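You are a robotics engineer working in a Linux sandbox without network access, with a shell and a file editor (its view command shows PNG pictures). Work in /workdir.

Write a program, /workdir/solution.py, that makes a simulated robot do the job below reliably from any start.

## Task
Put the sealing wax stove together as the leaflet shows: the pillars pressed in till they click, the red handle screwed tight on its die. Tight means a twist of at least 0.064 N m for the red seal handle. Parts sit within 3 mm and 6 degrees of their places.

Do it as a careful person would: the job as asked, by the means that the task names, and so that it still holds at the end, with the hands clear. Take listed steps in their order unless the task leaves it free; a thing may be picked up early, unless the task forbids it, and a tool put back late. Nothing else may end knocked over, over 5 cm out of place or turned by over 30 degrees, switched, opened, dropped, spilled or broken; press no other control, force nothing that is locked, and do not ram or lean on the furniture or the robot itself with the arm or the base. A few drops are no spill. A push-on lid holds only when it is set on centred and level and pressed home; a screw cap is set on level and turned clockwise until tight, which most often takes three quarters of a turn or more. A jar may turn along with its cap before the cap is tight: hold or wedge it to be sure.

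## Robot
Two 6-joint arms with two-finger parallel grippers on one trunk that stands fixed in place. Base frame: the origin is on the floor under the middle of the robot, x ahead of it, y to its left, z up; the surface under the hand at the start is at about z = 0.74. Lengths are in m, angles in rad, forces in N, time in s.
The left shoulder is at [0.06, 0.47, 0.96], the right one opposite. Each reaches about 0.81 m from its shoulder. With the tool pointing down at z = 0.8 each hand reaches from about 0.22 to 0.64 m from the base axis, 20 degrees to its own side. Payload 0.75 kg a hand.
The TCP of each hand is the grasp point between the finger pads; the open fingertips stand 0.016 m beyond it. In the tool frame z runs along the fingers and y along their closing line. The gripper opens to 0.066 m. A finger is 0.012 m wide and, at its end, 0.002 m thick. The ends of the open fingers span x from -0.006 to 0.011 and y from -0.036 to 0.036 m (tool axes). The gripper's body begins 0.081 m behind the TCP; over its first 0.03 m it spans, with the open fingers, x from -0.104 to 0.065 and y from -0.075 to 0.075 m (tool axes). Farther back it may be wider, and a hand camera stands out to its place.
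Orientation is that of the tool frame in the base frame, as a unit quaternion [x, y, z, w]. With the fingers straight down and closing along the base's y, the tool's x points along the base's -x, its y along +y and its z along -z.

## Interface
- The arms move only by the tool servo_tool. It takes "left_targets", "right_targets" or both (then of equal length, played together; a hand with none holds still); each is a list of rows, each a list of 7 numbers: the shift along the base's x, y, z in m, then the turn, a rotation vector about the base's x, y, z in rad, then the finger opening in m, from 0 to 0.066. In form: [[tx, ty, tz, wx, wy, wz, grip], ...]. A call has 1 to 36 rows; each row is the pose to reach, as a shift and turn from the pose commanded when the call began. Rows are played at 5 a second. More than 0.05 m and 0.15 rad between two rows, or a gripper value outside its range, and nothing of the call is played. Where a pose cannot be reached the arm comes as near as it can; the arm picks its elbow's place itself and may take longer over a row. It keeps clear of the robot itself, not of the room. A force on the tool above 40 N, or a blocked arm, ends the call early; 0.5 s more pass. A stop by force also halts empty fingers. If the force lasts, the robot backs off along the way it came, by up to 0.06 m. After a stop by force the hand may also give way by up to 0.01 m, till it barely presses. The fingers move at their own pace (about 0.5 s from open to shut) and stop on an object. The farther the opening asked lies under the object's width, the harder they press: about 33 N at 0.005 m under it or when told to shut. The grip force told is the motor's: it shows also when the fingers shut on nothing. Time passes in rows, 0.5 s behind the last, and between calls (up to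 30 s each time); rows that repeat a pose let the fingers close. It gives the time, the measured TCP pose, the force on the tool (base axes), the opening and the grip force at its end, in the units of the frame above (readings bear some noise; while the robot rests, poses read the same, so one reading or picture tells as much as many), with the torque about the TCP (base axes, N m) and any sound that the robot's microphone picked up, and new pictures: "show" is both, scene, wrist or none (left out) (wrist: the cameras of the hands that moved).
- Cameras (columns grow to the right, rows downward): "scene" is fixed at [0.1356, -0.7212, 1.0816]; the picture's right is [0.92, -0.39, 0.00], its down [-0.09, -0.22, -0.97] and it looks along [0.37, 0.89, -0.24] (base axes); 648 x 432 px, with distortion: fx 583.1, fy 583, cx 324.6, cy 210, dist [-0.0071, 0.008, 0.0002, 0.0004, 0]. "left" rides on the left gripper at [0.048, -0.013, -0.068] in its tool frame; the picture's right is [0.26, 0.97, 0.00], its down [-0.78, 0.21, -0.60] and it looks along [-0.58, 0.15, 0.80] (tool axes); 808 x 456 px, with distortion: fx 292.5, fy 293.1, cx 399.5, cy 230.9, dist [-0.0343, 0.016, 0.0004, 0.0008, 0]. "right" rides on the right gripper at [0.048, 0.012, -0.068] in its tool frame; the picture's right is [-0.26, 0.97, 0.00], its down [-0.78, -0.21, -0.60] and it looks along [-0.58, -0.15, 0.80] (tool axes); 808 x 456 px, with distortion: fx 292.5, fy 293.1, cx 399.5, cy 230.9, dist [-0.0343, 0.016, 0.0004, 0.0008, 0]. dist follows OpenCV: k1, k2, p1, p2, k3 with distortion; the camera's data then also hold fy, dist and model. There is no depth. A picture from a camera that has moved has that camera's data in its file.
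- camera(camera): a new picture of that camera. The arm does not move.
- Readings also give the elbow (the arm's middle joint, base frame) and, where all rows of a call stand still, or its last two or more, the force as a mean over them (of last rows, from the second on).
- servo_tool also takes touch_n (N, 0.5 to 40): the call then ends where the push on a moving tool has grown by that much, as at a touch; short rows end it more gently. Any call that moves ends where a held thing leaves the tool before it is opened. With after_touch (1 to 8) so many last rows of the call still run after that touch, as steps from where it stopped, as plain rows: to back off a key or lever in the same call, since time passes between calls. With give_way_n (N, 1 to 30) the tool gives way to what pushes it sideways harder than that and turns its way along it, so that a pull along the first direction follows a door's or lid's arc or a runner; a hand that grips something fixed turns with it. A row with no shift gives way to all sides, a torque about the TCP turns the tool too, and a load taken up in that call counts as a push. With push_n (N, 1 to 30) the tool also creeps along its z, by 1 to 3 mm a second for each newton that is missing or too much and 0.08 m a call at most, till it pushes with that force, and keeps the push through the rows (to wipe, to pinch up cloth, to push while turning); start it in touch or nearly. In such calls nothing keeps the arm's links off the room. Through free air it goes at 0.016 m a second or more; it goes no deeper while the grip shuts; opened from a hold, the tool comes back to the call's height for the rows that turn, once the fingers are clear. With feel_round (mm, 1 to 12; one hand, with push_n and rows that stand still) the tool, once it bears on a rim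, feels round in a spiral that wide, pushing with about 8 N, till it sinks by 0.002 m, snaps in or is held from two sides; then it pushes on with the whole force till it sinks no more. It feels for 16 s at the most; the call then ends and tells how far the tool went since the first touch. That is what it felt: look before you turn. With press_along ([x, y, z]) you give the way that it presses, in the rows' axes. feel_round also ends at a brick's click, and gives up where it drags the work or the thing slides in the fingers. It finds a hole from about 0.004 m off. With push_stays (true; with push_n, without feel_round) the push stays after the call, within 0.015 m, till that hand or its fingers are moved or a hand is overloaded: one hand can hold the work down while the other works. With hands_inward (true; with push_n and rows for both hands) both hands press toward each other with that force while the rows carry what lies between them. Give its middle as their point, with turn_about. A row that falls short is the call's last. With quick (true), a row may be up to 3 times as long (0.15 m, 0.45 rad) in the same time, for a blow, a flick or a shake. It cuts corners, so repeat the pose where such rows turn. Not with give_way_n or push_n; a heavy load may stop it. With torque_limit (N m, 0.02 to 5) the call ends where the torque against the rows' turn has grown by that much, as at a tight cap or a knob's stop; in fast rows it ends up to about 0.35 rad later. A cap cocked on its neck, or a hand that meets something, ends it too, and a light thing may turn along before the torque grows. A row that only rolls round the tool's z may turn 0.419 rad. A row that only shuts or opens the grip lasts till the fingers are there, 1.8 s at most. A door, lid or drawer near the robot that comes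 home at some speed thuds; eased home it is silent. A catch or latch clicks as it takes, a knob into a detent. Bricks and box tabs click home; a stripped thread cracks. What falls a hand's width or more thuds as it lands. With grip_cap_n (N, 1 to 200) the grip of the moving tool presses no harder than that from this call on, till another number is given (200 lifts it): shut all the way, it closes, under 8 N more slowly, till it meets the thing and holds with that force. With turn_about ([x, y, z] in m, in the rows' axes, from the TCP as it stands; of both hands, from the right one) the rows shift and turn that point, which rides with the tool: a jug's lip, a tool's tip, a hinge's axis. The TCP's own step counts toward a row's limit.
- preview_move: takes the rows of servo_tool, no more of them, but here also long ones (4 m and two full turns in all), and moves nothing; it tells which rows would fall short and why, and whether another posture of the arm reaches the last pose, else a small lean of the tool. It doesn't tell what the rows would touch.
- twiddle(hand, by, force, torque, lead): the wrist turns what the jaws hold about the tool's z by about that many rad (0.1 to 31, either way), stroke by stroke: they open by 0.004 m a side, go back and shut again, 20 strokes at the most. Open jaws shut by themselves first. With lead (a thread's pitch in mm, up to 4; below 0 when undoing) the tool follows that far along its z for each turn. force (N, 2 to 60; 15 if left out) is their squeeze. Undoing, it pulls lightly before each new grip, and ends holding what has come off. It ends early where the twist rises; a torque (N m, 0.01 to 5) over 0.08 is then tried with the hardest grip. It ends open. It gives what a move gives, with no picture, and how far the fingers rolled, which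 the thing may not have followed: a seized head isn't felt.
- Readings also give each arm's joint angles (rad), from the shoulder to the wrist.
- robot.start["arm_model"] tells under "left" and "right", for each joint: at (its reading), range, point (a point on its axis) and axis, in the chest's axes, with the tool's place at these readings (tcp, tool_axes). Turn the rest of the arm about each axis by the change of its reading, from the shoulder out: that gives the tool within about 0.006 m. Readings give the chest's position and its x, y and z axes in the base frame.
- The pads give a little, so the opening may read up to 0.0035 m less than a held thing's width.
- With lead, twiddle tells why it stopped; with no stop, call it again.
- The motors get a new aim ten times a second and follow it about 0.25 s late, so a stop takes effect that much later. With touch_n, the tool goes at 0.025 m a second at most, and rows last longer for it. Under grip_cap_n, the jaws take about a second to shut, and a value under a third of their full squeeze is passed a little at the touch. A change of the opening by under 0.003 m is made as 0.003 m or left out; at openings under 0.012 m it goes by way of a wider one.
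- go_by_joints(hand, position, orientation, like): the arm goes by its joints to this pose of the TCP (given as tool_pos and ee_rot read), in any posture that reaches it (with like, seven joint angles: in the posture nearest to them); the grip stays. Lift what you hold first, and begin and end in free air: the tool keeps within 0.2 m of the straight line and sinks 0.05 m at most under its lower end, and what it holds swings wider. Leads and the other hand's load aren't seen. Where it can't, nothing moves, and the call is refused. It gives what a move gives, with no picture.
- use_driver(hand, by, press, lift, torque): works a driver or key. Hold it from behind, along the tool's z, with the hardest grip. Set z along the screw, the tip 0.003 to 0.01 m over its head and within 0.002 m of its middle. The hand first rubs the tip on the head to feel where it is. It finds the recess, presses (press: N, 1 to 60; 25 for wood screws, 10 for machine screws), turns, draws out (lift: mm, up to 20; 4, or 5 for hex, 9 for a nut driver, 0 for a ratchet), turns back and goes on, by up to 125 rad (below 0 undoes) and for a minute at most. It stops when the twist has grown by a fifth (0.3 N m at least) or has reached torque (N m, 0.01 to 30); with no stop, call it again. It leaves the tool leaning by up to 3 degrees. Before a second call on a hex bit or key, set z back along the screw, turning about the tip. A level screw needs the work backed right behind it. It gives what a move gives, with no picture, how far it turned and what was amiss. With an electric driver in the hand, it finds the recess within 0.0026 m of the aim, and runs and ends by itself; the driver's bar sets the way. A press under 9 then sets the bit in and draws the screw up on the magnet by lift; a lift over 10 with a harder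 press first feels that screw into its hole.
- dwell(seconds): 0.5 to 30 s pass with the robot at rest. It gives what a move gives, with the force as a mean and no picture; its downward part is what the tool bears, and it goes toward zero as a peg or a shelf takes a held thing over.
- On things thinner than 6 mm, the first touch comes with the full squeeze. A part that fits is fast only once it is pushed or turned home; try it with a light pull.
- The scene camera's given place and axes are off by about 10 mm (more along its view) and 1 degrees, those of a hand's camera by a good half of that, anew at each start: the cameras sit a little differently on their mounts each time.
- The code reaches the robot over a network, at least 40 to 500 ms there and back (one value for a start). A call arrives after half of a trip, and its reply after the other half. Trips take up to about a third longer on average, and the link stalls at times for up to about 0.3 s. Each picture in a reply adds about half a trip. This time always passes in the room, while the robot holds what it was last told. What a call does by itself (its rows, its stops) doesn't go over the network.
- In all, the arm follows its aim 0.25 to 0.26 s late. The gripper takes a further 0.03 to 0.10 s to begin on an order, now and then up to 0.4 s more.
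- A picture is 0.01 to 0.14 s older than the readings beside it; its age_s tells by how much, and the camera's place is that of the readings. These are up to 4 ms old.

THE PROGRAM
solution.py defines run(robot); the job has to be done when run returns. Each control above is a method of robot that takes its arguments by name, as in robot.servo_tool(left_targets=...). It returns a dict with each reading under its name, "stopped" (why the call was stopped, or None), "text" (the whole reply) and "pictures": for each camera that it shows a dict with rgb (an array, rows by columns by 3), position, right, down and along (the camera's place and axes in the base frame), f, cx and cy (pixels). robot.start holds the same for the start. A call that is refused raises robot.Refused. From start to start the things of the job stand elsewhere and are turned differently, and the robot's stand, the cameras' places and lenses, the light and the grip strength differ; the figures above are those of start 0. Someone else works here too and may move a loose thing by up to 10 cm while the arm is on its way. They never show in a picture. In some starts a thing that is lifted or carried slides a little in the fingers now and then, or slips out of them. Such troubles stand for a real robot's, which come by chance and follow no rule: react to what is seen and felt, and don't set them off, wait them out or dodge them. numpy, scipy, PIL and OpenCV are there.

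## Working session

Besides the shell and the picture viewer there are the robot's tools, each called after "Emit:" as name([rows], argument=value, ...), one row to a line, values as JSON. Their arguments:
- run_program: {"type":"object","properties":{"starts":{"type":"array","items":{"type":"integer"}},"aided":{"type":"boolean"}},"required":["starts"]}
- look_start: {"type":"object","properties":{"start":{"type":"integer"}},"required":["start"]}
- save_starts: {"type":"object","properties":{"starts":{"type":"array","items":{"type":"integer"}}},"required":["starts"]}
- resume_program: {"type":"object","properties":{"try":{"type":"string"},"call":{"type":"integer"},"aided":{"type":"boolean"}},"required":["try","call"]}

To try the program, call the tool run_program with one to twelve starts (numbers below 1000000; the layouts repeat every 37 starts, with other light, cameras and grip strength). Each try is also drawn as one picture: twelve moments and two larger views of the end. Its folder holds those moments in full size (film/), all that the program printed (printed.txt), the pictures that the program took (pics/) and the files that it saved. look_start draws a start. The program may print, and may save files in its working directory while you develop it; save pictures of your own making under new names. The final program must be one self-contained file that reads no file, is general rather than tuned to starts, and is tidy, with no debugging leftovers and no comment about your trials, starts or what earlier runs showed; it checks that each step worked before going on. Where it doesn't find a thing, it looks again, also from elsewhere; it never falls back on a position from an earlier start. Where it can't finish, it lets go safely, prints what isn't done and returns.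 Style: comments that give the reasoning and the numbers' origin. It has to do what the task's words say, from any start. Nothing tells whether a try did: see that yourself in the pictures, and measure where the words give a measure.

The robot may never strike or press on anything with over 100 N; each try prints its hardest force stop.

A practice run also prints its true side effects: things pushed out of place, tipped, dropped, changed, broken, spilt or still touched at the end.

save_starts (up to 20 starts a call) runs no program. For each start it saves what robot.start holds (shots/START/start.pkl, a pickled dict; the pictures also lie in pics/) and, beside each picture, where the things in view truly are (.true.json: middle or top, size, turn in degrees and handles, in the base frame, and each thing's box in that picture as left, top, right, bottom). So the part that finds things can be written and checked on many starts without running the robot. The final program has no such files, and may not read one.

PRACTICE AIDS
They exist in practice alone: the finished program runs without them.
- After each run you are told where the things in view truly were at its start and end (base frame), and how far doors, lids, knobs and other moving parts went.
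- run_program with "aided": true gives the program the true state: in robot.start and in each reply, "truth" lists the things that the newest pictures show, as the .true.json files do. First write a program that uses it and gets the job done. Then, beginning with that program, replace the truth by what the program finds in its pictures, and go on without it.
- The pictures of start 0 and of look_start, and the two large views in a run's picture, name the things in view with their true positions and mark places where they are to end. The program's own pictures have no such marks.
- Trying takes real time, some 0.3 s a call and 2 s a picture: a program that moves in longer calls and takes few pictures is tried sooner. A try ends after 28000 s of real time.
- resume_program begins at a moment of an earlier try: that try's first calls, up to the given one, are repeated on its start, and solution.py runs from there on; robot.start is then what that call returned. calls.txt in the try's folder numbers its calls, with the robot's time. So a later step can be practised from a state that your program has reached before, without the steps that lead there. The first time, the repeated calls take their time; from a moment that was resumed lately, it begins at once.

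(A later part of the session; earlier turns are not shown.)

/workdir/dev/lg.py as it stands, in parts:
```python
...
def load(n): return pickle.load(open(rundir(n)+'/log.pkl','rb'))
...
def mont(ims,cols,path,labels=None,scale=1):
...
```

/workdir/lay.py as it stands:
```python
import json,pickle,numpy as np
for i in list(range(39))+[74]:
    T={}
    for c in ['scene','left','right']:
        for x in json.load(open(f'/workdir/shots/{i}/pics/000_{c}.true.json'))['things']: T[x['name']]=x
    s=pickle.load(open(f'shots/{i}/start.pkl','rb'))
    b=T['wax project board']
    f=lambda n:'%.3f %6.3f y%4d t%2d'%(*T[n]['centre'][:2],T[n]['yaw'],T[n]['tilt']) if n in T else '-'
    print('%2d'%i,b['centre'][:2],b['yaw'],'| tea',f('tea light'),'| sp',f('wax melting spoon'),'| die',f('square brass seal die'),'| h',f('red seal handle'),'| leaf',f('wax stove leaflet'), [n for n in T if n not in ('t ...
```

```bash
cd /workdir/dev; cat m_work.py; cat x_9.py x_8.py lg.py ed.py build.py
```

```text
from m_scene import *
# ------------------------------------------------- taking and setting parts

STROKE_GAPE = 0.036  # 5 mm a side round the handle's bulb


class Trouble(Exception):
    """A step didn't go as it should; the text says what was seen or felt."""


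class Worker:
    """The two hands at work in the scene."""

    def __init__(self, robot):
        self.robot = robot
        self.hands = [Hand(robot, "left"), Hand(robot, "right")]
        self.scene, self.busy = None, None

    # ---- looking

    def look(self, hand):
        """A new picture, by which the hand, the base and a held part are placed anew."""
        scene, part = self.scene, hand.held
        if part:
            part.T = hand.T @ hand.hold
        view = hand.look(scene.fixed, scene.things())
        if part:
            self.look_in_hand(hand, view)
        view.shows_base = scene.follow_base(view)
        return view

    def look_in_hand(self, hand, view):
        """Parts slide along the pads and swivel about the closing line, but hardly otherwise."""
        part, turn = hand.held, np.kron(np.eye(2), hand.T[:3, :3])
        for search, cov in ((False, spread((2, 0.7, 2), (1.5, 4, 2))), (True, spread((5, 0.7, 5), (2, 14, 4)))):
            part.T = hand.T @ hand.hold
            view.held_fit = refit(part, [view], self.scene.things(part), turn @ cov @ turn.T, search)
            if view.held_fit.share > 0.45:
                hand.hold = inv(hand.T) @ part.T
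                return
        part.T = hand.T @ hand.hold

    def sight(self, hand, part):
        """Look at a part that isn't held; tells whether it is about where it was thought."""
        view, before = self.look(hand), part.T
        for search, cov in ((False, spread(3, 5)), (True, spread((8, 8, 3), (8, 8, 15)))):
            part.T = before
            view.part_fit = fit = refit(part, [view], self.scene.things(part), cov, search)
            if fit.count > 30 and fit.share > 0.45:
                return True
        part.T = before
        return False

    # ---- going about

    def park_pose(self, hand):
        side = np.sign(hand.chain.shoulder[1])
        return pose(hand.chain.shoulder + (0.2, -0.12 * side, 0.03), leaning(-0.55 * side, 0.1))

    def way_is_free(self, hand, stops):
        """Whether hand and load keep 25 mm from all things, or less only near the two ends."""
        X = hand_skin(hand.opening)[::3]
        if hand.held:
            X = np.vstack([X, apply(hand.hold, hand.held.kind.points[::3])])
        bodies = self.scene.obstacles(hand.held)
        path = np.vstack([np.linspace(a, b, 2 + int(np.abs(b - a).max() / 0.05)) for a, b in zip(stops, stops[1:])])
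        clouds = [apply(nudged(hand.chain.forward(q), hand.error.at(q)), X) for q in path]
        ends = [(cloud, room(cloud, bodies).min()) for cloud in (clouds[0], clouds[-1])]
        for cloud in clouds:
            need = min(0.7 * gap - 1 * MM + 0.2 * norm(cloud[0] - end[0]) for end, gap in ends)
            if room(cloud, bodies).min() < min(need, 0.025):
                return False
        return True

    def travel(self, hand, T, grip=None):
        """Swing to a pose, rising at the shoulder no more than it takes to pass over things."""
        if self.busy not in (None, hand):
            other, self.busy = self.busy, None
            self.travel(other, self.park_pose(other))
        self.busy = hand
        goal, up = hand.joints_for(T, np.zeros(6)), -np.eye(6)[1]
        park = hand.joints_for(self.park_pose(hand), np.zeros(6))
        rises = [(0, 0), (0.07, 0), (0, 0.07), (0.07, 0.07), (0.15, 0), (0, 0.15), (0.15, 0.15), (0.25, 0.25)]
        for detour, (first, last) in product(([], [park]), rises):
            stops = [hand.q + first * up] * (first > 0) + detour + [goal + last * up] * (last > 0) + [goal]
            if self.way_is_free(hand, [hand.q] + stops):
                break
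        hand.swing(stops, grip=grip)
        self.check(hand)

    def check(self, hand):
        """Raise Trouble if the last move was cut short or the held part is gone."""
        if hand.held and hand.opening < 0.5 * hand.held_width:
            hand.held.known, hand.held = False, None
            raise Trouble("the part slipped out of the fingers")
        if hand.reply["stopped"]:
            raise Trouble(hand.reply["stopped"])

    def move(self, hand, *waypoints, **options):
        hand.move(*waypoints, **options)
        self.check(hand)

    # ---- taking

    def transfer(self, part, start, goal):
        bodies = self.scene.obstacles(part)
        plans = [Transfer(hand, part.kind, start, goal, bodies, self.scene.floor) for hand in self.hands]
        return min(plans, key=lambda plan: plan.cost)

    def quick_costs(self, part, T):
        """By hand and grasp, how awkward it is to hold the part at T."""
        return np.array([grasp_costs(hand, part.kind, T, self.scene.floor)[1].min(0) for hand in self.hands])

    def places_aside(self, part):
        """Poses in which the part could lie on free felt, with quick costs of holding it there and of going on."""
        poses = [T @ pose(R=turn_z(a)) @ part.kind.rest for T in self.scene.free_spots(part)
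                 for a in np.arange(12) * 30 * DEG]
        bodies = self.scene.things(part)
        poses = np.array([T for T in poses if room(apply(T, part.kind.points), bodies).min() > 0.015])
        there = np.array([self.quick_costs(part, T) for T in poses]) + part.kind.dislike
        return poses, there, (there + self.quick_costs(part, self.seat_goal(part))).min((1, 2))

    def plan(self, part):
        """Take the part straight to its seat if an arm can; else first lay it down anew."""
        seat = self.seat_goal(part)
        direct = self.transfer(part, part.T, seat)
        if direct.cost < 4:
            return direct, True
        poses, there, onward = self.places_aside(part)
        least = (there + self.quick_costs(part, part.T)).min((1, 2)) + onward
        best, cost = cheapest(least, lambda k: self.transfer(part, part.T, poses[k]).cost
                              + self.transfer(part, poses[k], seat).cost - least[k], 12)
        if cost + 1 < direct.cost:
            return self.transfer(part, part.T, poses[best]), False
        if direct.cost == np.inf:
            raise Trouble("no hand gets at the %s" % part.name)
        return direct, True

    def pick(self, part, plan):
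        """Close in on a part, looking twice on the way; False if it isn't where it was."""
        hand, grasp, part.T = plan.hand, plan.grasp, part.T @ plan.turn
        self.travel(hand, backed(part.T @ grasp, 0.07), gape(plan.width))
        for back, slack in ((0.022, 0.015), (0.0, 0.008)):
            before = part.T
            if not self.sight(hand, part):
                part.known = False
                return False
            if norm(change(before @ grasp, part.T @ grasp) * (1, 1, 1, .05, .05, .05)) > slack:
                return False
            self.move(hand, backed(part.T @ grasp, back), step=0.025 if back else 0.012)
        self.close_on(hand, part, grasp, plan.width)
        return True

    def close_on(self, hand, part, grasp, width):
        hand.squeeze(0, part.kind.force)
        # The pads give, so the opening reads up to 3.5 mm under the width.
        if not -4.5 * MM < hand.opening - width < 3 * MM:
            found = hand.opening
            self.let_go(hand, gape(width))
            raise Trouble("the fingers shut to %.1f mm on the %s" % (found / MM, part.name))
        # Closing centres the part between the pads and squares it to them.
        hold, pinch = inv(hand.T) @ part.T, apply(grasp, PINCH)
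        square = rotvec(turn_onto(hold[:3, :3] @ grasp[:3, 1], EY))
        hand.hold = nudged(hold, np.r_[-apply(hold, pinch)[1] * EY, square], apply(hold, pinch))
        hand.held, hand.held_width, part.seated = part, width, False

    def lift(self, hand):
        T = hand.T
        self.move(hand, shifted(T, 0.012 * EZ), shifted(T, 0.04 * EZ), step=0.014, settle=False)

    def let_go(self, hand, opening, back=0.04):
        if hand.held:
            hand.held.T, hand.held = hand.T @ hand.hold, None
        hand.squeeze(opening)
        if back:
            hand.move(backed(hand.T, back), step=0.02, settle=False)

    # ---- setting

    def choose_turn(self, hand, goal):
        """Which of its like turns suits the part at this goal, as it now sits in the hand."""
        poses, bodies = goal @ hand.held.kind.turns @ inv(hand.hold), self.scene.obstacles(hand.held)
        best, _ = cheapest(pose_costs(hand, poses, self.scene.floor),
                           lambda k: crowding(poses[k], hand.held_width + 0.008, bodies), 12)
        if best is None:
            raise Trouble("the %s can't be set as it sits in the fingers" % hand.held.name)
        return hand.held.kind.turns[best]

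    def miss(self, part):
        """The part's offset from its seat, in the base's frame, and its tilt."""
        T = inv(self.scene.base.T) @ part.T
        return T[:3, 3] - part.seat[:3, 3], angle(T[:3, 2], EZ)

    def seat_goal(self, part):
        return self.scene.base.T @ shifted(part.seat, part.kind.drop * EZ)

    def lay_aside(self, hand):
        """Lay the held part on the felt, so that it can be taken from there to its seat."""
        part, kind = hand.held, hand.held.kind
        poses, _, onward = self.places_aside(part)
        tools, bodies = poses[:, None] @ kind.turns @ inv(hand.hold), self.scene.obstacles(part)

        def extra(k, turn):
            cost = crowding(tools[k, turn], hand.held_width + 0.012, bodies)
            return cost if cost == np.inf else cost + self.transfer(part, poses[k], self.seat_goal(part)).cost - onward[k]

        best, _ = cheapest(pose_costs(hand, tools, self.scene.floor) + onward[:, None], extra, 40)
        if best is None:
            raise Trouble("there is no way to lay the %s down" % part.name)
        goal = poses[best[0]] @ kind.turns[best[1]]
        self.travel(hand, shifted(goal, 0.02 * EZ) @ inv(hand.hold))
        self.look(hand)
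        self.move(hand, goal @ inv(hand.hold), step=0.005, free=False)
        self.let_go(hand, hand.held_width + 0.012)

    def lower_in(self, hand, part):
        """Bring the held part over its seat and feel it in.

        The arm lands a millimetre or so off, about the play of these fits.  A
        part that lands on the rim tells by how much, and the next try aims off by that.
        """
        kind, base, aim = part.kind, self.scene.base, np.zeros(3)
        seat = part.seat @ self.choose_turn(hand, self.seat_goal(part))

        def over(height):
            return base.T @ shifted(seat, aim + (kind.entry + height * MM) * EZ) @ inv(hand.hold)

        self.travel(hand, over(25))
        self.look(hand)
        self.move(hand, over(5), step=0.01)
        self.look(hand)
        for _ in range(10):
            self.move(hand, over(3), over(-4.5), step=0.003, free=False)
            self.look(hand)
            off, tilt = self.miss(part)
            if off[2] < kind.entry - 2 * MM and tilt < 6 * DEG:
                if off[2] > kind.drop + 1.5 * MM:
                    self.move(hand, over((kind.drop - kind.entry) / MM), step=0.003, free=False)
                return
            aim = np.clip(aim - 0.7 * off * (1, 1, 0), -4 * MM, 4 * MM)
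        raise Trouble("the %s didn't go into its place" % part.name)

    # ---- pressing

    def press_home(self, hand, pillar):
        """Hold a standing pillar upright by its spigot and press on its shoulder till it clicks."""
        R, height = hand.T[:3, :3], 3.5
        corner = np.array([6.8 if R[2, 0] < 0 else -1.5, 0, 16]) * MM

        def shoulder(above=0.0):
            return apply(self.scene.base.T @ pillar.seat, (52 + above) * MM * EZ)

        self.move(hand, backed(pose(shoulder(height) - R @ corner, R), 0.006), step=0.015)
        for _ in range(5):
            self.look(hand)
            self.move(hand, pose(shoulder(height) - R @ corner, R), step=0.004)
            hand.squeeze(0)
            if 3 * MM < hand.opening < 7 * MM:
                T = hand.centred(shoulder())
                self.bear_down(hand, shifted(T, (shoulder() - apply(T, corner)) * EZ))
            else:
                # Shut on the body is too low, shut on nothing too high.
                height += 1.5 if hand.opening > 7 * MM else -1.5
            hand.squeeze(0.018)
            if "snap" in hand.heard:
                break
            self.move(hand, backed(hand.T, 0.005), step=0.004)
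        self.move(hand, backed(hand.T, 0.025), step=0.02, settle=False)
        if "snap" not in hand.heard:
            raise Trouble("a pillar didn't click")

    def bear_down(self, hand, T):
        """Press ever harder at this pose till something clicks, then ease off.

        The soft joints press the harder the farther the command lies beyond the
        touch.  They also give sideways, which tilts the pillar; the aim makes up for it.
        """
        q, way, aim = hand.joints_for(T, hand.q), np.eye(6)[1], np.zeros(3)
        for force in (4, 8, 12, 15, 18, 21, 24, 26, 28, 30, 30, 30):
            if hand.send([shifted(hand.commanded(q, way, -force * EZ), aim)]):
                return
            if "snap" in hand.heard:
                break
            aim -= (hand.T - T)[:3, 3] * (1, 1, 0)
        hand.send([shifted(hand.commanded(q, way * k, -force * k * EZ), aim * k) for k in (0.6, 0.3, 0)])

    # ---- screwing

    def round_handle(self, T, turn):
        """A tool pose carried clockwise round the upright handle's axis."""
        axis = self.scene.base.T @ self.scene.handle.seat
        return nudged(T, np.r_[0, 0, 0, -turn * EZ], axis[:3, 3])

    def sweeps(self, hand, T):
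        """Poses all round the handle, from T on, and how far the hand can turn from each."""
        scene, step = self.scene, 5 * DEG
        poses = np.array([self.round_handle(T, k * step) for k in range(72)])
        q, bodies = hand.chain.inverse(poses @ inv(hand.T) @ hand.read), scene.obstacles(scene.handle)
        fine = (hand.strain(poses) < 1.6) & (np.abs(q - np.roll(q, 1, 0)).max(1) < 0.3)
        fine[fine] = [clearance(P, STROKE_GAPE, bodies) > 0 for P in poses[fine]]
        return poses, np.array([np.argmin(np.r_[np.roll(fine, -k), False]) - 1 for k in range(72)]) * step

    def plan_strokes(self):
        """The hand, first pose and sweep of the longest strokes; a steep hand is the steadier."""
        seat, plans = self.scene.base.T @ shifted(self.scene.handle.seat, 2 * MM * EZ), []
        for hand, lean in product(self.hands, range(10, 65, 5)):
            poses, sweeps = self.sweeps(hand, seat @ pinches((0, 0, 54), 0, [lean])[0][0])
            sweeps = np.minimum(sweeps, 150 * DEG)
            plans.append((sweeps.max() - 1.5 * lean * DEG, hand, poses[sweeps.argmax()], sweeps.max()))
        return max(plans, key=lambda plan: plan[0])[1:]

    def stroke(self, hand, sweep, twist):
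        """Turn the gripped handle; tells how far it went and whether the twist rose by so much."""
        T = hand.centred((self.scene.base.T @ self.scene.handle.seat)[:3, 3])
        turns = np.linspace(0, sweep, 2 + int(sweep / 0.11))[1:]
        # One newton downward keeps the die on the floor of its pocket.
        stopped = hand.move(*[self.round_handle(T, a) for a in turns], settle=False, push=-EZ, torque_limit=twist)
        return -change(T, hand.T)[5], bool(stopped) and "torque" in stopped
from x_run import *
def run(robot):
    r=Log(robot); w=Worker(r); L,R=w.hands
    for h in w.hands: h.calibrate(r.start['pictures'][h.name])
    O=np.array(r.truth['wax project board']['centre'])*[1,1,0]+[.05,-.02,.747]
    def see(h,p,d):
        T,c=h.viewpoint(np.array(p),d); h.swing([h.joints_for(T,np.zeros(6))]); r.camera(camera=h.name); r.tag(hand=h.name); print(h.name,T[:3,3]/MM,c)
    see(R,(.42,-.14,.747),.34); see(L,(.42,.26,.747),.34)
    see(R,O+(.07,-.19,0),.28); see(L,O+(.02,.29,0),.28)
    R.swing([R.joints_for(w.park_pose(R),np.zeros(6))]); see(L,O+(-.09,.02,0),.28)
    r.save()
from x_run import *
RESUME=None
def tr(w,h,tag):
    t=w.robot.truth['red seal handle']; d=w.robot.truth['square brass seal die']; b=w.robot.truth['walnut stove base']
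    print('   >>',tag,'handle',W_(w,t['centre']),t['tilt'],t['yaw'],'die',W_(w,d['centre']),d['tilt'],d['yaw'],'base',W_(w,b['centre']),b['yaw'],'torque',h.reply[h.name+'_torque'],'lag',np.round((h.q-h.chain.inverse(h.command,h.q))*1e3),h.reply[h.name+'_finger_force'])
def handle(w):
    part=w.scene.handle; h=put(w,part); tr(w,h,'set')
    a=w.sweeps(h,h.T)[1][0]; print('first',a/DEG)
    if a>0: print(w.stroke(h,a,.1))
    tr(w,h,'first'); w.let_go(h,.036,.02); w.sight(h,part); tr(w,h,'released')
def screw(w):
    part=w.scene.handle; h,T,a=w.plan_strokes(); print('strokes',h.name,a/DEG,angle(T[:3,2],-EZ)/DEG)
    w.travel(h,backed(T,.04),.036); w.sight(h,part); w.move(h,T,step=.015); total=0
    def back(done):
        if not h.in_step: w.move(h,backed(h.T,.04),step=.02); h.fix_command(); w.travel(h,backed(T,.03)); w.sight(h,part); w.move(h,T,step=.015)
        else: w.move(h,*[w.round_handle(T,b) for b in np.linspace(done,0,2+int(done/.115))[1:]])
    for k in range(20):
        h.squeeze(0); tr(w,h,'shut')
        done,tight=w.stroke(h,a,.1); total+=done; tr(w,h,'stroke %.0f %.0f %s'%(done/DEG,total/DEG,tight))
        h.squeeze(.036); tr(w,h,'open'); back(done)
        if tight and total>10: break
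    for lim in (.1,.15,.2):
        h.squeeze(0); tr(w,h,'shut'); done,tight=w.stroke(h,.7,lim); tr(w,h,'limit %.2f %.0f %s'%(lim,done/DEG,tight)); h.squeeze(.036); tr(w,h,'open'); back(done)
    for cap in (5,10,16,24,200):
        h.squeeze(0,cap); tr(w,h,'shut %d'%cap); done,tight=w.stroke(h,.6,5); tr(w,h,'cap %.0f %s'%(done/DEG,tight)); h.squeeze(.036); tr(w,h,'open'); back(done)
        if 'crack' in h.heard: break
    w.move(h,backed(h.T,.05)); w.sight(h,part)
STEPS=[pillar(0),pillar(1),simple('die'),handle,screw]
import pickle,cv2,numpy as np,glob
from scipy.spatial.transform import Rotation as Rot
np.set_printoptions(precision=4,suppress=True,linewidth=170)
def rundir(n): return sorted(glob.glob(f'/workdir/runs/{n:03d}_*'))[0]
def load(n): return pickle.load(open(rundir(n)+'/log.pkl','rb'))
def img(p): return cv2.imdecode(np.frombuffer(p['png'],np.uint8),1)
def mont(ims,cols,path,labels=None,scale=1):
    ims=[cv2.resize(i,None,fx=scale,fy=scale,interpolation=cv2.INTER_CUBIC if scale>1 else cv2.INTER_AREA) for i in ims]
    h=max(i.shape[0] for i in ims); w=max(i.shape[1] for i in ims); rows=-(-len(ims)//cols)
    M=np.zeros((h*rows,w*cols,3),np.uint8)
    for k,i in enumerate(ims):
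        y,x=k//cols*h,k%cols*w
        M[y:y+i.shape[0],x:x+i.shape[1]]=i if i.ndim==3 else i[...,None]
        if labels is not None: cv2.putText(M,str(labels[k]),(x+4,y+16),0,.55,(0,255,255),1,cv2.LINE_AA)
    cv2.imwrite('/workdir/v/'+path,M)
def pic(L,k,h=None):
    P=L[k][2]['pictures']; return img(P[h or next(iter(P))])
def gam(i,g=.6): return (255*(i/255.)**g).astype(np.uint8)
def sheet(n,ks,cols,name,scale=1,g=.7):
    L=load(n); mont([gam(pic(L,k),g) for k in ks],cols,name,ks,scale)
def sub(f,a,b,n=1):
    s=open(f).read(); assert s.count(a)==n,(f,a,s.count(a)); open(f,'w').write(s.replace(a,b))
def cut(f,a,b,new):
    s=open(f).read(); i=s.index(a); j=s.index(b,i) if b else len(s); open(f,'w').write(s[:i]+new+s[j:])
import sys,re
seen=[]
def add(m):
    if m in seen: return ''
    seen.append(m); out=''; body=[]
    for l in open('/workdir/dev/'+m+'.py').read().split('\n'):
        g=re.match(r'from ([mx]_\w+) import \*',l)
        if g: out+=add(g.group(1))
        else: body.append(l)
    return out+('\n\n' if out else '')+'\n'.join(body).strip('\n')+'\n'
open('/workdir/solution.py','w').write(add(sys.argv[1]))
print(seen)
```

```bash
cd /workdir/dev; cat x_run.py p1.py b1.py; ls ../shots | head -50 | tr '\n' ' '; ls ../runs | tr '\n' ' '; df -h /workdir | tail -1
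```

```text
from m_work import *
import pickle, time, sys, types, os, traceback
U6=np.repeat([MM,DEG],3)
np.set_printoptions(precision=1,suppress=True,linewidth=190)
class Log:
    def __init__(s, robot):
        s.r=robot; s.rec=[]; s.Refused=robot.Refused; s.start=robot.start; s.base=0
        s.rec.append(('start',{},s.pack(robot.start),{}))
        s.truth={}; s.things=[]; s.t=0; s.note(robot.start)
    def note(s,o):
        s.last=o; s.t=o.get('time',s.t)
        if o.get('truth'):
            s.things=o['truth']
            for t in o['truth']: s.truth[t['name']]=t
    def pack(s,o):
        o=dict(o)
        if 'pictures' in o:
            P={}
            for c,p in o['pictures'].items():
                p=dict(p); p.pop('rgb'); P[c]=p
            o['pictures']=P
        for c in ('left','right','scene'): o.pop(c,None)
        return o
    def tag(s,**k): s.rec[-1][3].update(k)
    @property
    def n(s): return len(s.rec)-1+s.base
    def __getattr__(s,n):
        if n.startswith('__'): raise AttributeError(n)
        f=getattr(s.r,n)
        def g(**k):
            o=f(**k); s.rec.append((n,k,s.pack(o),{})); s.note(o)
            if o.get('heard') or o.get('stopped'): print(s.n,'   !!',o.get('heard'),o.get('stopped'))
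            return o
        return g
    def save(s): pickle.dump((s.base,s.rec),open('log.pkl','wb'))
def register():
    m=types.ModuleType('sol'); m.__dict__.update(globals()); sys.modules['sol']=m
    for v in list(globals().values()):
        if isinstance(v,type) and v.__module__==Body.__module__ and v is not Body: v.__module__='sol'
    Body.__module__='sol'
def checkpoint(w,step):
    r=w.robot; w.robot=None; keep=[(p,p.views) for p in w.scene.parts]
    for p,v in keep: p.views=[]
    for h in w.hands: h.robot=None; h.reply=r.pack(h.reply)
    pickle.dump((w,step,r.n),open('ck_%03d.pkl'%r.n,'wb')); w.robot=r
    for p,v in keep: p.views=v
    for h in w.hands: h.robot=r
    print('--- step',step,'call',r.n,'t',r.t)
def W_(w,p): return apply(inv(w.scene.work),p)/MM
def spy():
    look,move,swing,squeeze,sight=Worker.look,Hand.follow,Hand.swing,Hand.squeeze,Worker.sight
    def fs(f): return '%d/%.2f'%(f.count,f.share)
    def near(w,part):
        c=[t for t in w.robot.things if part.name.split()[0] in t['name']]
        if not c: return ''
        t=min(c,key=lambda t:norm(t['centre']-part.middle)); return 'true %s t%s y%s'%(W_(w,t['centre']),t['tilt'],t['yaw'])
    def desc(w,p): return '%s foot %s axis %s yaw %.0f %s'%(p.name,W_(w,p.T[:3,3]),p.T[:3,2]/DEG,np.arctan2(p.T[1,0],p.T[0,0])/DEG,near(w,p))
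    def l(w,h):
        T=h.T; hold=h.hold; v=look(w,h); r=w.robot
        r.tag(cam=v.T,tool=h.T,hand=h.name,mount=h.mount,opening=h.opening,base=w.scene.base.T,work=w.scene.work,parts=[(p.name,p.T,p.known) for p in w.scene.parts])
        print(r.n,'look',fs(v.fit),'inn',change(T,h.T)/U6,'base',fs(v.base_fit),change(w.scene.work,w.scene.base.T)/U6)
        if h.held: print('     held',fs(v.held_fit),'slid',change(hold,h.hold,PINCH)/U6,'miss',w.miss(h.held)[0]/MM,'%.1f'%(w.miss(h.held)[1]/DEG),near(w,h.held))
        w.last_view=v; return v
    def s(w,h,p):
        T=p.T; ok=sight(w,h,p); w.robot.tag(parts=[(p.name,p.T,p.known) for p in w.scene.parts])
        print('     sight',ok,fs(w.last_view.part_fit),'moved',change(T,p.T,p.middle)/U6,desc(w,p)); w.last_view=None; return ok
    def rep(h,tag,q):
        want=nudged(h.chain.forward(q),h.error.at(q))
        print(h.robot.n,tag,h.name[0],'t%.1f'%h.robot.t,'off',change(want,h.T)/U6,'F',h.reply[h.name+'_contact_force'],'g%.1f'%(h.opening/MM),'q',h.q)
    def m(h,path,*a,**k): st=move(h,path,*a,**k); rep(h,'move',path[-1]); return st
    def sq(h,*a,**k): q=h.q; squeeze(h,*a,**k); rep(h,'grip',q)
    Worker.look,Hand.follow,Hand.squeeze,Worker.sight=l,m,sq,s
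def from_truth(w,part,name):
    t=w.robot.truth[name]; k=part.kind; c=np.array(t['centre'])
    mid={'tea light':(0,0,10.5),'die':(0,0,13.5),'handle':(0,0,34),'spoon':(45,0,11)}[part.name]
    def put(yaw):
        R=turn_z(yaw)@k.rest[:3,:3]; return pose(c-R@np.multiply(mid,MM),R)
    part.T=put(t['yaw']*DEG); part.known=True
    if part.name=='handle':
        h=w.hands[1]; R=leaning(h.heading(c),.3); w.travel(h,backed(pose(c,R),.09)); v=w.look(h); best=[]
        for a in range(24):
            part.T=put(a*15*DEG); f=refit(part,[v],[],spread(3,6)); best.append((f.share,a,part.T))
        part.T=max(best)[2]; print('handle',max(best)[:2])
def run(robot):
    register(); spy(); r=Log(robot); t0=time.time()
    try:
        if RESUME:
            w,step,r.base=pickle.load(open(RESUME,'rb')); w.robot=r
            for h in w.hands: h.robot=r
            K=kinds()
            for p in w.scene.parts: p.kind=K[p.name]; p.solids=p.kind.solids; p.bulk=[s for s in p.solids if s.span>0]
        else:
            w=Worker(r); step=0
            for h in w.hands: print('mount %.2f'%h.calibrate(r.start['pictures'][h.name]))
            w.scene=Scene(pose(np.array(r.truth['wax project board']['centre'])*[1,1,0]+[.05,-.02,.747]))
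            for h in w.hands[::-1]:
                p=apply(w.scene.work,[-.16,.17 if h.name=='left' else -.15,.2]); h.swing([h.joints_for(pose(p,leaning(h.heading(p),.1)),np.zeros(6))]); w.look(h)
            w.busy=w.hands[0]; h=w.hands[1]; h.swing([h.joints_for(w.park_pose(h),np.zeros(6))])
            sc=w.scene
            for p,n in ((sc.tea_light,'tea light'),(sc.spoon,'wax melting spoon'),(sc.die,'square brass seal die'),(sc.handle,'red seal handle')): from_truth(w,p,n)
        for k in range(step,len(STEPS)):
            w.last_view=None; checkpoint(w,k); STEPS[k](w)
    except Exception: traceback.print_exc(file=sys.stdout)
    finally: r.save(); print('real',time.time()-t0)
def put(w,part):
    for _ in range(5):
        t0=time.time(); plan,direct=w.plan(part); print('plan',part.name,plan.hand.name,'%.2f'%plan.cost,direct,'%.1fs'%(time.time()-t0))
        if not w.pick(part,plan): continue
        h=plan.hand; w.lift(h); w.look(h)
        if direct: break
        w.lay_aside(h); w.sight(h,part)
    w.lower_in(h,part); return h
def simple(name):
    def f(w):
        part=getattr(w.scene,name); h=put(w,part); w.let_go(h,h.held_width+.01); part.T=shifted(part.T,-w.miss(part)[0][2]*EZ); w.sight(h,part); part.seated=True; print('RESULT',name,w.miss(part)[0]/MM,w.miss(part)[1]/DEG)
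    return f
def pillar(k):
    def f(w):
        part=w.scene.pillars[k]; [setattr(h,"heard","") for h in w.hands]; h=put(w,part); w.let_go(h,.022,0); part.T=w.scene.base.T@part.seat; part.seated=True; print('RESULT click',w.press_home(h,part))
    return f
from m_work import *
import pickle,json,sys,time
class R: pass
def world(i,rng=None):
    r=R(); r.start=pickle.load(open(f'/workdir/shots/{i}/start.pkl','rb')); T={}
    for c in ['scene','left','right']:
        for x in json.load(open(f'/workdir/shots/{i}/pics/000_{c}.true.json'))['things']: T[x['name']]=x
    w=Worker(r); w.scene=sc=Scene(pose(np.array(T['wax project board']['centre'])*[1,1,0]+[.05,-.02,.747]))
    for p,n in ((sc.tea_light,'tea light'),(sc.spoon,'wax melting spoon'),(sc.die,'square brass seal die'),(sc.handle,'red seal handle')):
        t=T.get(n,dict(centre=[.35,-.2,.76],yaw=0)); yaw=t['yaw']*DEG if p is not sc.handle else rng.uniform(0,6.28)
        on=abs(t['centre'][0]-T['wax project board']['centre'][0])<.155
        p.T=pose((*t['centre'][:2],.747 if on else .74),turn_z(yaw))@p.kind.rest; p.known=True
    return w
if __name__=='__main__':
  rng=np.random.default_rng(int(sys.argv[1]))
  for i in map(int,sys.argv[2:]):
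    w=world(i,rng); sc=w.scene; out='%2d O=%.3f,%.2f '%(i,*sc.work[:2,3]); t0=time.time()
    for p in sc.parts:
        try:
            pl,d=w.plan(p); out+=' %s:%s%.1f/%d'%(p.name[:3],pl.hand.name[0],pl.cost,angle(pl.grasp[:3,2],-EZ)/DEG) if p.name not in ('pillar','hob') else ''
            if not d: q=w.transfer(p,pl.goal,w.seat_goal(p)); out+='>%s%.1f/%d'%(q.hand.name[0],q.cost,angle(q.grasp[:3,2],-EZ)/DEG)
        except Trouble as e: out+=' %s:NONE'%p.name[:3]
        p.T=sc.base.T@p.seat
    h,T,a=w.plan_strokes(); print(out,'| str',h.name[0],'%.0f/%.0f'%(a/DEG,angle(T[:3,2],-EZ)/DEG),'%.0fs'%(time.time()-t0),flush=True)
from p1 import *
from lg import mont
ims=[];lab=[]
for i in list(range(0,37)):
    w=world(i,np.random.default_rng(0)); sc=w.scene; out='%2d'%i
    for h in w.hands:
        v=View(w.robot.start['pictures'][h.name])
        X=np.array([(x,y,0) for x in range(-170,80,10) for y in range(-280,330,10)])*MM; uv=v.project(apply(sc.work,X)); uv=uv[v.shows(uv)]
        c=v.colours(uv[None])[0]; c=c[c.max(1)>45]; t=np.log((c[:,1]+c[:,2])/2+10)-np.log(c[:,0]+10)
        f=np.median(c[t>np.percentile(t,50)],0)
        X=np.array([(x,y,-7) for x in range(-170,200,10) for y in range(-420,-360,10)])*MM; uv=v.project(apply(sc.work,X)); uv=uv[v.shows(uv)]
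        c=v.colours(uv[None])[0] if len(uv) else np.zeros((1,3)); c=c[c.max(1)>=min(45,c.max())]
        out+='  felt %s %.2f table %s'%(f.astype(int),np.percentile(t,75),np.median(c,0).astype(int))
        if i in (1,7,12,20) : ims.append(v.rgb[...,::-1].astype(np.uint8)); lab.append('%d %s'%(i,h.name))
    if i%2==0: print(out)
mont(ims,2,'a.png',lab,.75)
0 1 10 11 12 13 14 15 16 17 18 19 2 20 21 22 23 24 25 26 27 28 29 3 30 31 32 33 34 35 36 37 38 4 5 6 7 74 8 9 004_start2 005_start2 006_start2 007_start2 008_start2 008_start5 009_start2 009_start5 010_start2 010_start5 011_start2 011_start5 012_start31 012_start5 013_start0 013_start1 013_start10 013_start11 013_start2 013_start3 013_start4 013_start5 013_start6 013_start7 013_start8 013_start9 /dev/vda        252G  2.1G   80G   3% /
```

```bash
cd /workdir/dev; ls ../runs/013_start1/pics | tr '\n' ' '; cat > s0.py <<'E'
from lg import *
import sys
ims=[];lab=[]
for s in sys.argv[1:]:
    for f in sorted(glob.glob(f'/workdir/runs/013_start{s}/pics/*.png')):
        if 'scene' in f or '000_' in f: continue
        ims.append(cv2.imread(f)); lab.append(s+' '+f.split('/')[-1][:-4])
    ims.append(cv2.imread(f'/workdir/runs/013_start{s}/pics/000_scene.png')); lab.append('scene')
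mont(ims,2,'a.png',lab,.8)
E
python s0.py 1
```

```text
000_left.json 000_left.png 000_right.json 000_right.png 000_scene.json 000_scene.png 003_right.json 003_right.png 007_left.json 007_left.png 009_right.json 009_right.png 012_left.json 012_left.png 016_left.json 016_left.png 
```

View /workdir/v/a.png

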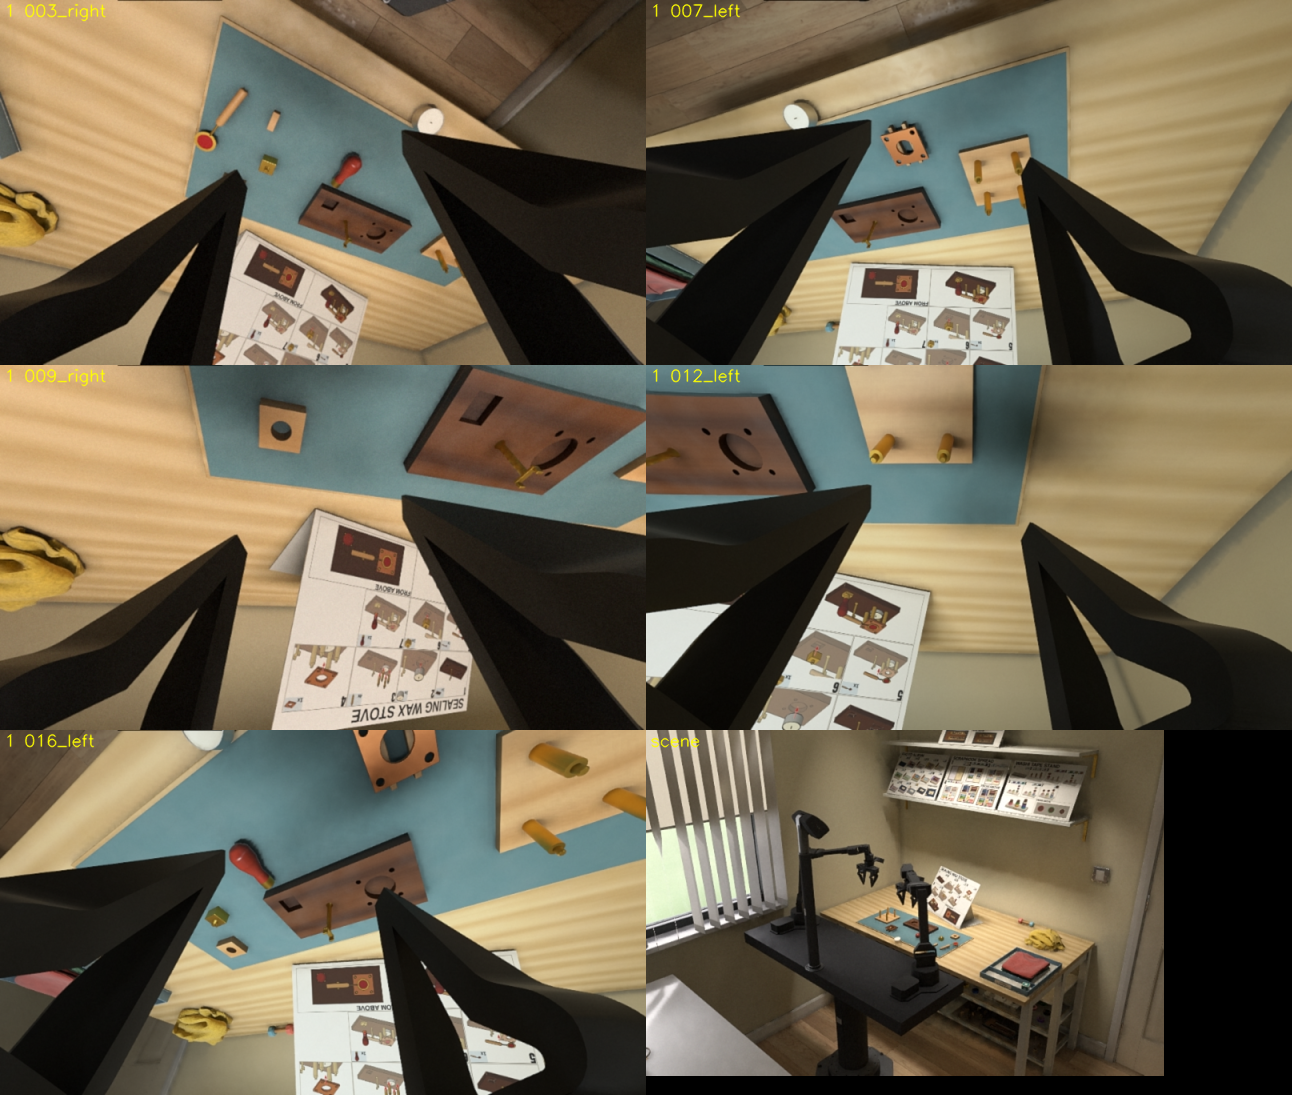

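```bash
cd /workdir; ls *.py; python lay.py | cut -c1-190 | head -42; python - <<'E'
import pickle
b,rec=pickle.load(open('/workdir/runs/013_start1/log.pkl','rb'))
for i,(n,a,o,t) in enumerate(rec):
    if n=='camera':
        print(i,list(o.keys())); print(o['pictures']); print([ (x['name'],x['centre'],x.get('size'),x.get('yaw'),x.get('tilt')) for x in o['truth'] if 'leaf' in x['name'] or 'instr' in x['name']]); print([x['name'] for x in o['truth']]); break
E
```

```text
lay.py
solution.py
 0 [0.455, 0.1] -90.0 | tea 0.284  0.318 y 158 t15 | sp 0.576 -0.116 y  10 t 8 | die 0.327 -0.184 y 157 t 0 | h 0.287  0.041 y 129 t92 | leaf - []
 1 [0.555, 0.05] -90.0 | tea 0.380  0.009 y-156 t13 | sp 0.520 -0.256 y 163 t 6 | die 0.559 -0.168 y   3 t 0 | h 0.509 -0.050 y  63 t83 | leaf - []
 2 [0.455, 0.05] -90.0 | tea 0.334  0.283 y-111 t 0 | sp 0.387 -0.244 y  64 t 6 | die 0.474 -0.199 y -25 t 0 | h 0.387 -0.019 y  67 t83 | leaf - []
 3 [0.455, 0.05] -90.0 | tea 0.356  0.001 y-145 t 0 | sp 0.322 -0.228 y 159 t 9 | die 0.309 -0.157 y -88 t 0 | h 0.368 -0.112 y  54 t83 | leaf 0.779  0.125 y -82 t 0 []
 4 [0.505, 0.05] -90.0 | tea 0.493  0.364 y 134 t 0 | sp 0.411 -0.126 y -80 t 0 | die 0.674 -0.262 y -17 t23 | h 0.719 -0.193 y 158 t82 | leaf - []
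 5 [0.455, 0.05] -90.0 | tea 0.301  0.262 y-123 t 0 | sp 0.335 -0.137 y -40 t 6 | die 0.393 -0.042 y  50 t 0 | h 0.602 -0.126 y 149 t83 | leaf - []
 6 [0.505, 0.1] -90.0 | tea 0.504  0.245 y  81 t 0 | sp 0.438 -0.035 y 126 t 6 | die 0.524 -0.193 y -68 t 0 | h 0.381 -0.128 y-170 t83 | leaf - []
 7 [0.505, 0.05] -90.0 | tea 0.484  0.375 y  44 t 0 | sp 0.411 -0.158 y-164 t 6 | die 0.655 -0.220 y 167 t 0 | h 0.570 -0.299 y-129 t92 | leaf - []
 8 [0.455, 0.1] -90.0 | tea 0.348  0.091 y  38 t 0 | sp 0.401 -0.151 y 102 t 0 | die 0.282 -0.031 y  93 t21 | h 0.483 -0.157 y  73 t83 | leaf 0.783  0.154 y -82 t 0 []
 9 [0.455, 0.05] -90.0 | tea 0.319  0.067 y-113 t 0 | sp 0.316 -0.097 y  69 t 6 | die 0.601 -0.270 y 108 t 0 | h 0.422 -0.155 y -60 t82 | leaf - []
10 [0.455, 0.05] -90.0 | tea 0.370  0.383 y 137 t 0 | sp 0.545 -0.286 y -57 t10 | die 0.348 -0.019 y  -5 t 0 | h 0.550 -0.151 y  63 t83 | leaf - []
11 [0.455, 0.1] -90.0 | tea 0.324  0.050 y-148 t 0 | sp 0.409 -0.132 y-120 t31 | die 0.563 -0.213 y-126 t 0 | h 0.392  0.044 y -83 t83 | leaf - []
12 [0.505, 0.05] -90.0 | tea 0.462  0.377 y  81 t 0 | sp 0.394 -0.018 y  -9 t 6 | die 0.477 -0.200 y   2 t 0 | h 0.643 -0.115 y   1 t81 | leaf - []
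13 [0.455, 0.05] -90.0 | tea 0.353  0.291 y 175 t 0 | sp 0.311 -0.132 y  84 t 6 | die 0.610 -0.209 y  57 t 0 | h 0.443 -0.232 y  88 t83 | leaf - []
14 [0.455, 0.1] -90.0 | tea 0.342  0.413 y 136 t 0 | sp 0.317 -0.116 y -38 t 2 | die 0.484 -0.062 y 103 t 0 | h 0.596 -0.048 y -61 t83 | leaf - []
15 [0.455, 0.05] -90.0 | tea 0.320  0.031 y 145 t 0 | sp 0.314 -0.165 y -34 t 2 | die 0.442 -0.175 y  32 t 0 | h 0.630 -0.228 y  26 t92 | leaf 0.743  0.082 y -91 t 0 []
16 [0.455, 0.05] -90.0 | tea 0.341  0.276 y-111 t 0 | sp 0.306 -0.116 y 123 t10 | die 0.602 -0.101 y -98 t 0 | h 0.512 -0.299 y-140 t92 | leaf - []
17 [0.505, 0.05] -90.0 | tea 0.352  0.045 y-175 t 0 | sp 0.465 -0.067 y  99 t 6 | die 0.521 -0.146 y -63 t 0 | h 0.640 -0.235 y-140 t83 | leaf - []
18 [0.455, 0.05] -90.0 | tea 0.354  0.018 y -52 t 0 | sp 0.365 -0.128 y -79 t 0 | die 0.464 -0.202 y 152 t 0 | h 0.281 -0.030 y 160 t88 | leaf - []
19 [0.455, 0.1] -90.0 | tea 0.363  0.427 y-107 t 0 | sp 0.431 -0.155 y  83 t 6 | die 0.277 -0.073 y -89 t 0 | h 0.628 -0.127 y -12 t92 | leaf 0.771  0.190 y -84 t 0 []
20 [0.455, 0.05] -90.0 | tea 0.372  0.254 y  49 t 0 | sp 0.450 -0.153 y  81 t 6 | die 0.313 -0.081 y-158 t 0 | h 0.569 -0.303 y -53 t92 | leaf 0.755  0.075 y -97 t 0 []
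21 [0.455, 0.05] -90.0 | tea 0.388  0.020 y  43 t 0 | sp 0.449 -0.244 y-108 t 7 | die 0.516 -0.267 y  82 t 0 | h 0.624 -0.089 y -76 t92 | leaf - []
22 [0.455, 0.05] -90.0 | tea 0.495  0.168 y -78 t 0 | sp 0.338 -0.147 y  77 t 6 | die 0.405 -0.060 y-102 t 0 | h 0.665 -0.155 y-145 t83 | leaf - []
23 [0.455, 0.05] -90.0 | tea 0.368  0.307 y  27 t 0 | sp 0.547 -0.300 y 151 t 2 | die 0.605 -0.059 y  49 t 0 | h 0.405 -0.251 y -36 t83 | leaf - []
24 [0.455, 0.05] -90.0 | tea 0.280  0.277 y -78 t13 | sp 0.310 -0.107 y  10 t 2 | die 0.384 -0.003 y  91 t 0 | h 0.616 -0.134 y -25 t75 | leaf - []
25 [0.455, 0.05] -90.0 | tea 0.458  0.374 y -32 t 0 | sp 0.341 -0.107 y  23 t 6 | die 0.438 -0.262 y -87 t 0 | h 0.624 -0.076 y  50 t75 | leaf - []
26 [0.455, 0.1] -90.0 | tea 0.291  0.334 y -40 t23 | sp 0.385 -0.147 y  40 t 0 | die 0.543 -0.260 y  75 t 0 | h 0.369  0.015 y  53 t83 | leaf 0.757  0.065 y -87 t 0 []
27 [0.505, 0.15] -90.0 | tea 0.354  0.336 y 116 t 0 | sp 0.387 -0.014 y -34 t 6 | die 0.518 -0.181 y  -6 t 0 | h 0.523  0.002 y -29 t83 | leaf - []
28 [0.455, 0.05] -90.0 | tea 0.362  0.291 y  33 t 0 | sp 0.378 -0.188 y-168 t 0 | die 0.317 -0.067 y   0 t 0 | h 0.344 -0.022 y  24 t83 | leaf - []
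29 [0.455, 0.05] -90.0 | tea 0.422  0.354 y-105 t 0 | sp 0.353 -0.148 y  93 t 6 | die 0.317 -0.022 y -19 t 0 | h 0.600 -0.111 y  62 t83 | leaf - []
30 [0.455, 0.05] -90.0 | tea 0.492  0.351 y -52 t 0 | sp 0.506 -0.281 y 175 t 6 | die 0.446 -0.177 y -31 t 0 | h 0.623 -0.103 y   2 t75 | leaf - []
31 [0.555, 0.05] -90.0 | tea 0.382  0.145 y -69 t14 | sp 0.506 -0.010 y -86 t 6 | die 0.551 -0.237 y  56 t 0 | h 0.431 -0.014 y  58 t83 | leaf - []
32 [0.455, 0.05] -90.0 | tea 0.380  0.016 y-163 t 0 | sp 0.370 -0.163 y -43 t 0 | die 0.536 -0.250 y-134 t 0 | h 0.622 -0.039 y   4 t75 | leaf - []
33 [0.555, 0.1] -90.0 | tea 0.429  0.070 y-135 t 0 | sp 0.565 -0.099 y 116 t 6 | die 0.478 -0.081 y  11 t 0 | h 0.690 -0.213 y  37 t83 | leaf - []
34 [0.505, 0.1] -90.0 | tea 0.486  0.445 y  67 t22 | sp 0.494 -0.192 y -60 t 6 | die 0.596 -0.217 y 109 t 0 | h 0.363 -0.148 y 159 t80 | leaf - []
35 [0.455, 0.05] -90.0 | tea 0.458  0.398 y-166 t18 | sp 0.329 -0.200 y   0 t 2 | die 0.628 -0.182 y -12 t19 | h 0.305 -0.035 y 157 t82 | leaf - []
36 [0.455, 0.05] -90.0 | tea 0.328  0.337 y 140 t 0 | sp 0.393 -0.157 y-105 t 0 | die 0.493 -0.095 y  96 t 0 | h 0.454 -0.259 y 135 t83 | leaf - []
37 [0.455, 0.1] -90.0 | tea 0.284  0.318 y 158 t15 | sp 0.576 -0.116 y  10 t 8 | die 0.327 -0.184 y 157 t 0 | h 0.287  0.041 y 129 t92 | leaf - []
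38 [0.555, 0.05] -90.0 | tea 0.380  0.009 y-156 t13 | sp 0.520 -0.256 y 163 t 6 | die 0.559 -0.168 y   3 t 0 | h 0.509 -0.050 y  63 t83 | leaf - []
74 [0.455, 0.1] -90.0 | tea 0.284  0.318 y 158 t15 | sp 0.576 -0.116 y  10 t 8 | die 0.327 -0.184 y 157 t 0 | h 0.287  0.041 y 129 t92 | leaf - []
3 ['stopped', 'text', 'taken', 'truth', 'pictures']
{'right': {'position': array([ 0.3325, -0.1839,  1.0832]), 'right': array([-0.4616,  0.8871,  0.0073]), 'down': array([0.7073, 0.3631, 0.6066]), 'along': array([ 0.5354,  0.2853, -0.7949]), 'f': 292.5, 'cx': 399.5, 'cy': 230.9, 'fy': 293.1, 'dist': array([-0.0343,  0.016 ,  0.0004,  0.0008,  0.    ]), 'model': 'radial', 'age_s': 0.043}}
[]
['tea light', 'copper hob plate', 'wax melting spoon', 'square brass seal die', 'brass pillar', 'brass pillar', 'brass pillar', 'brass pillar', 'red seal handle', 'walnut stove base', 'wax project board']
```

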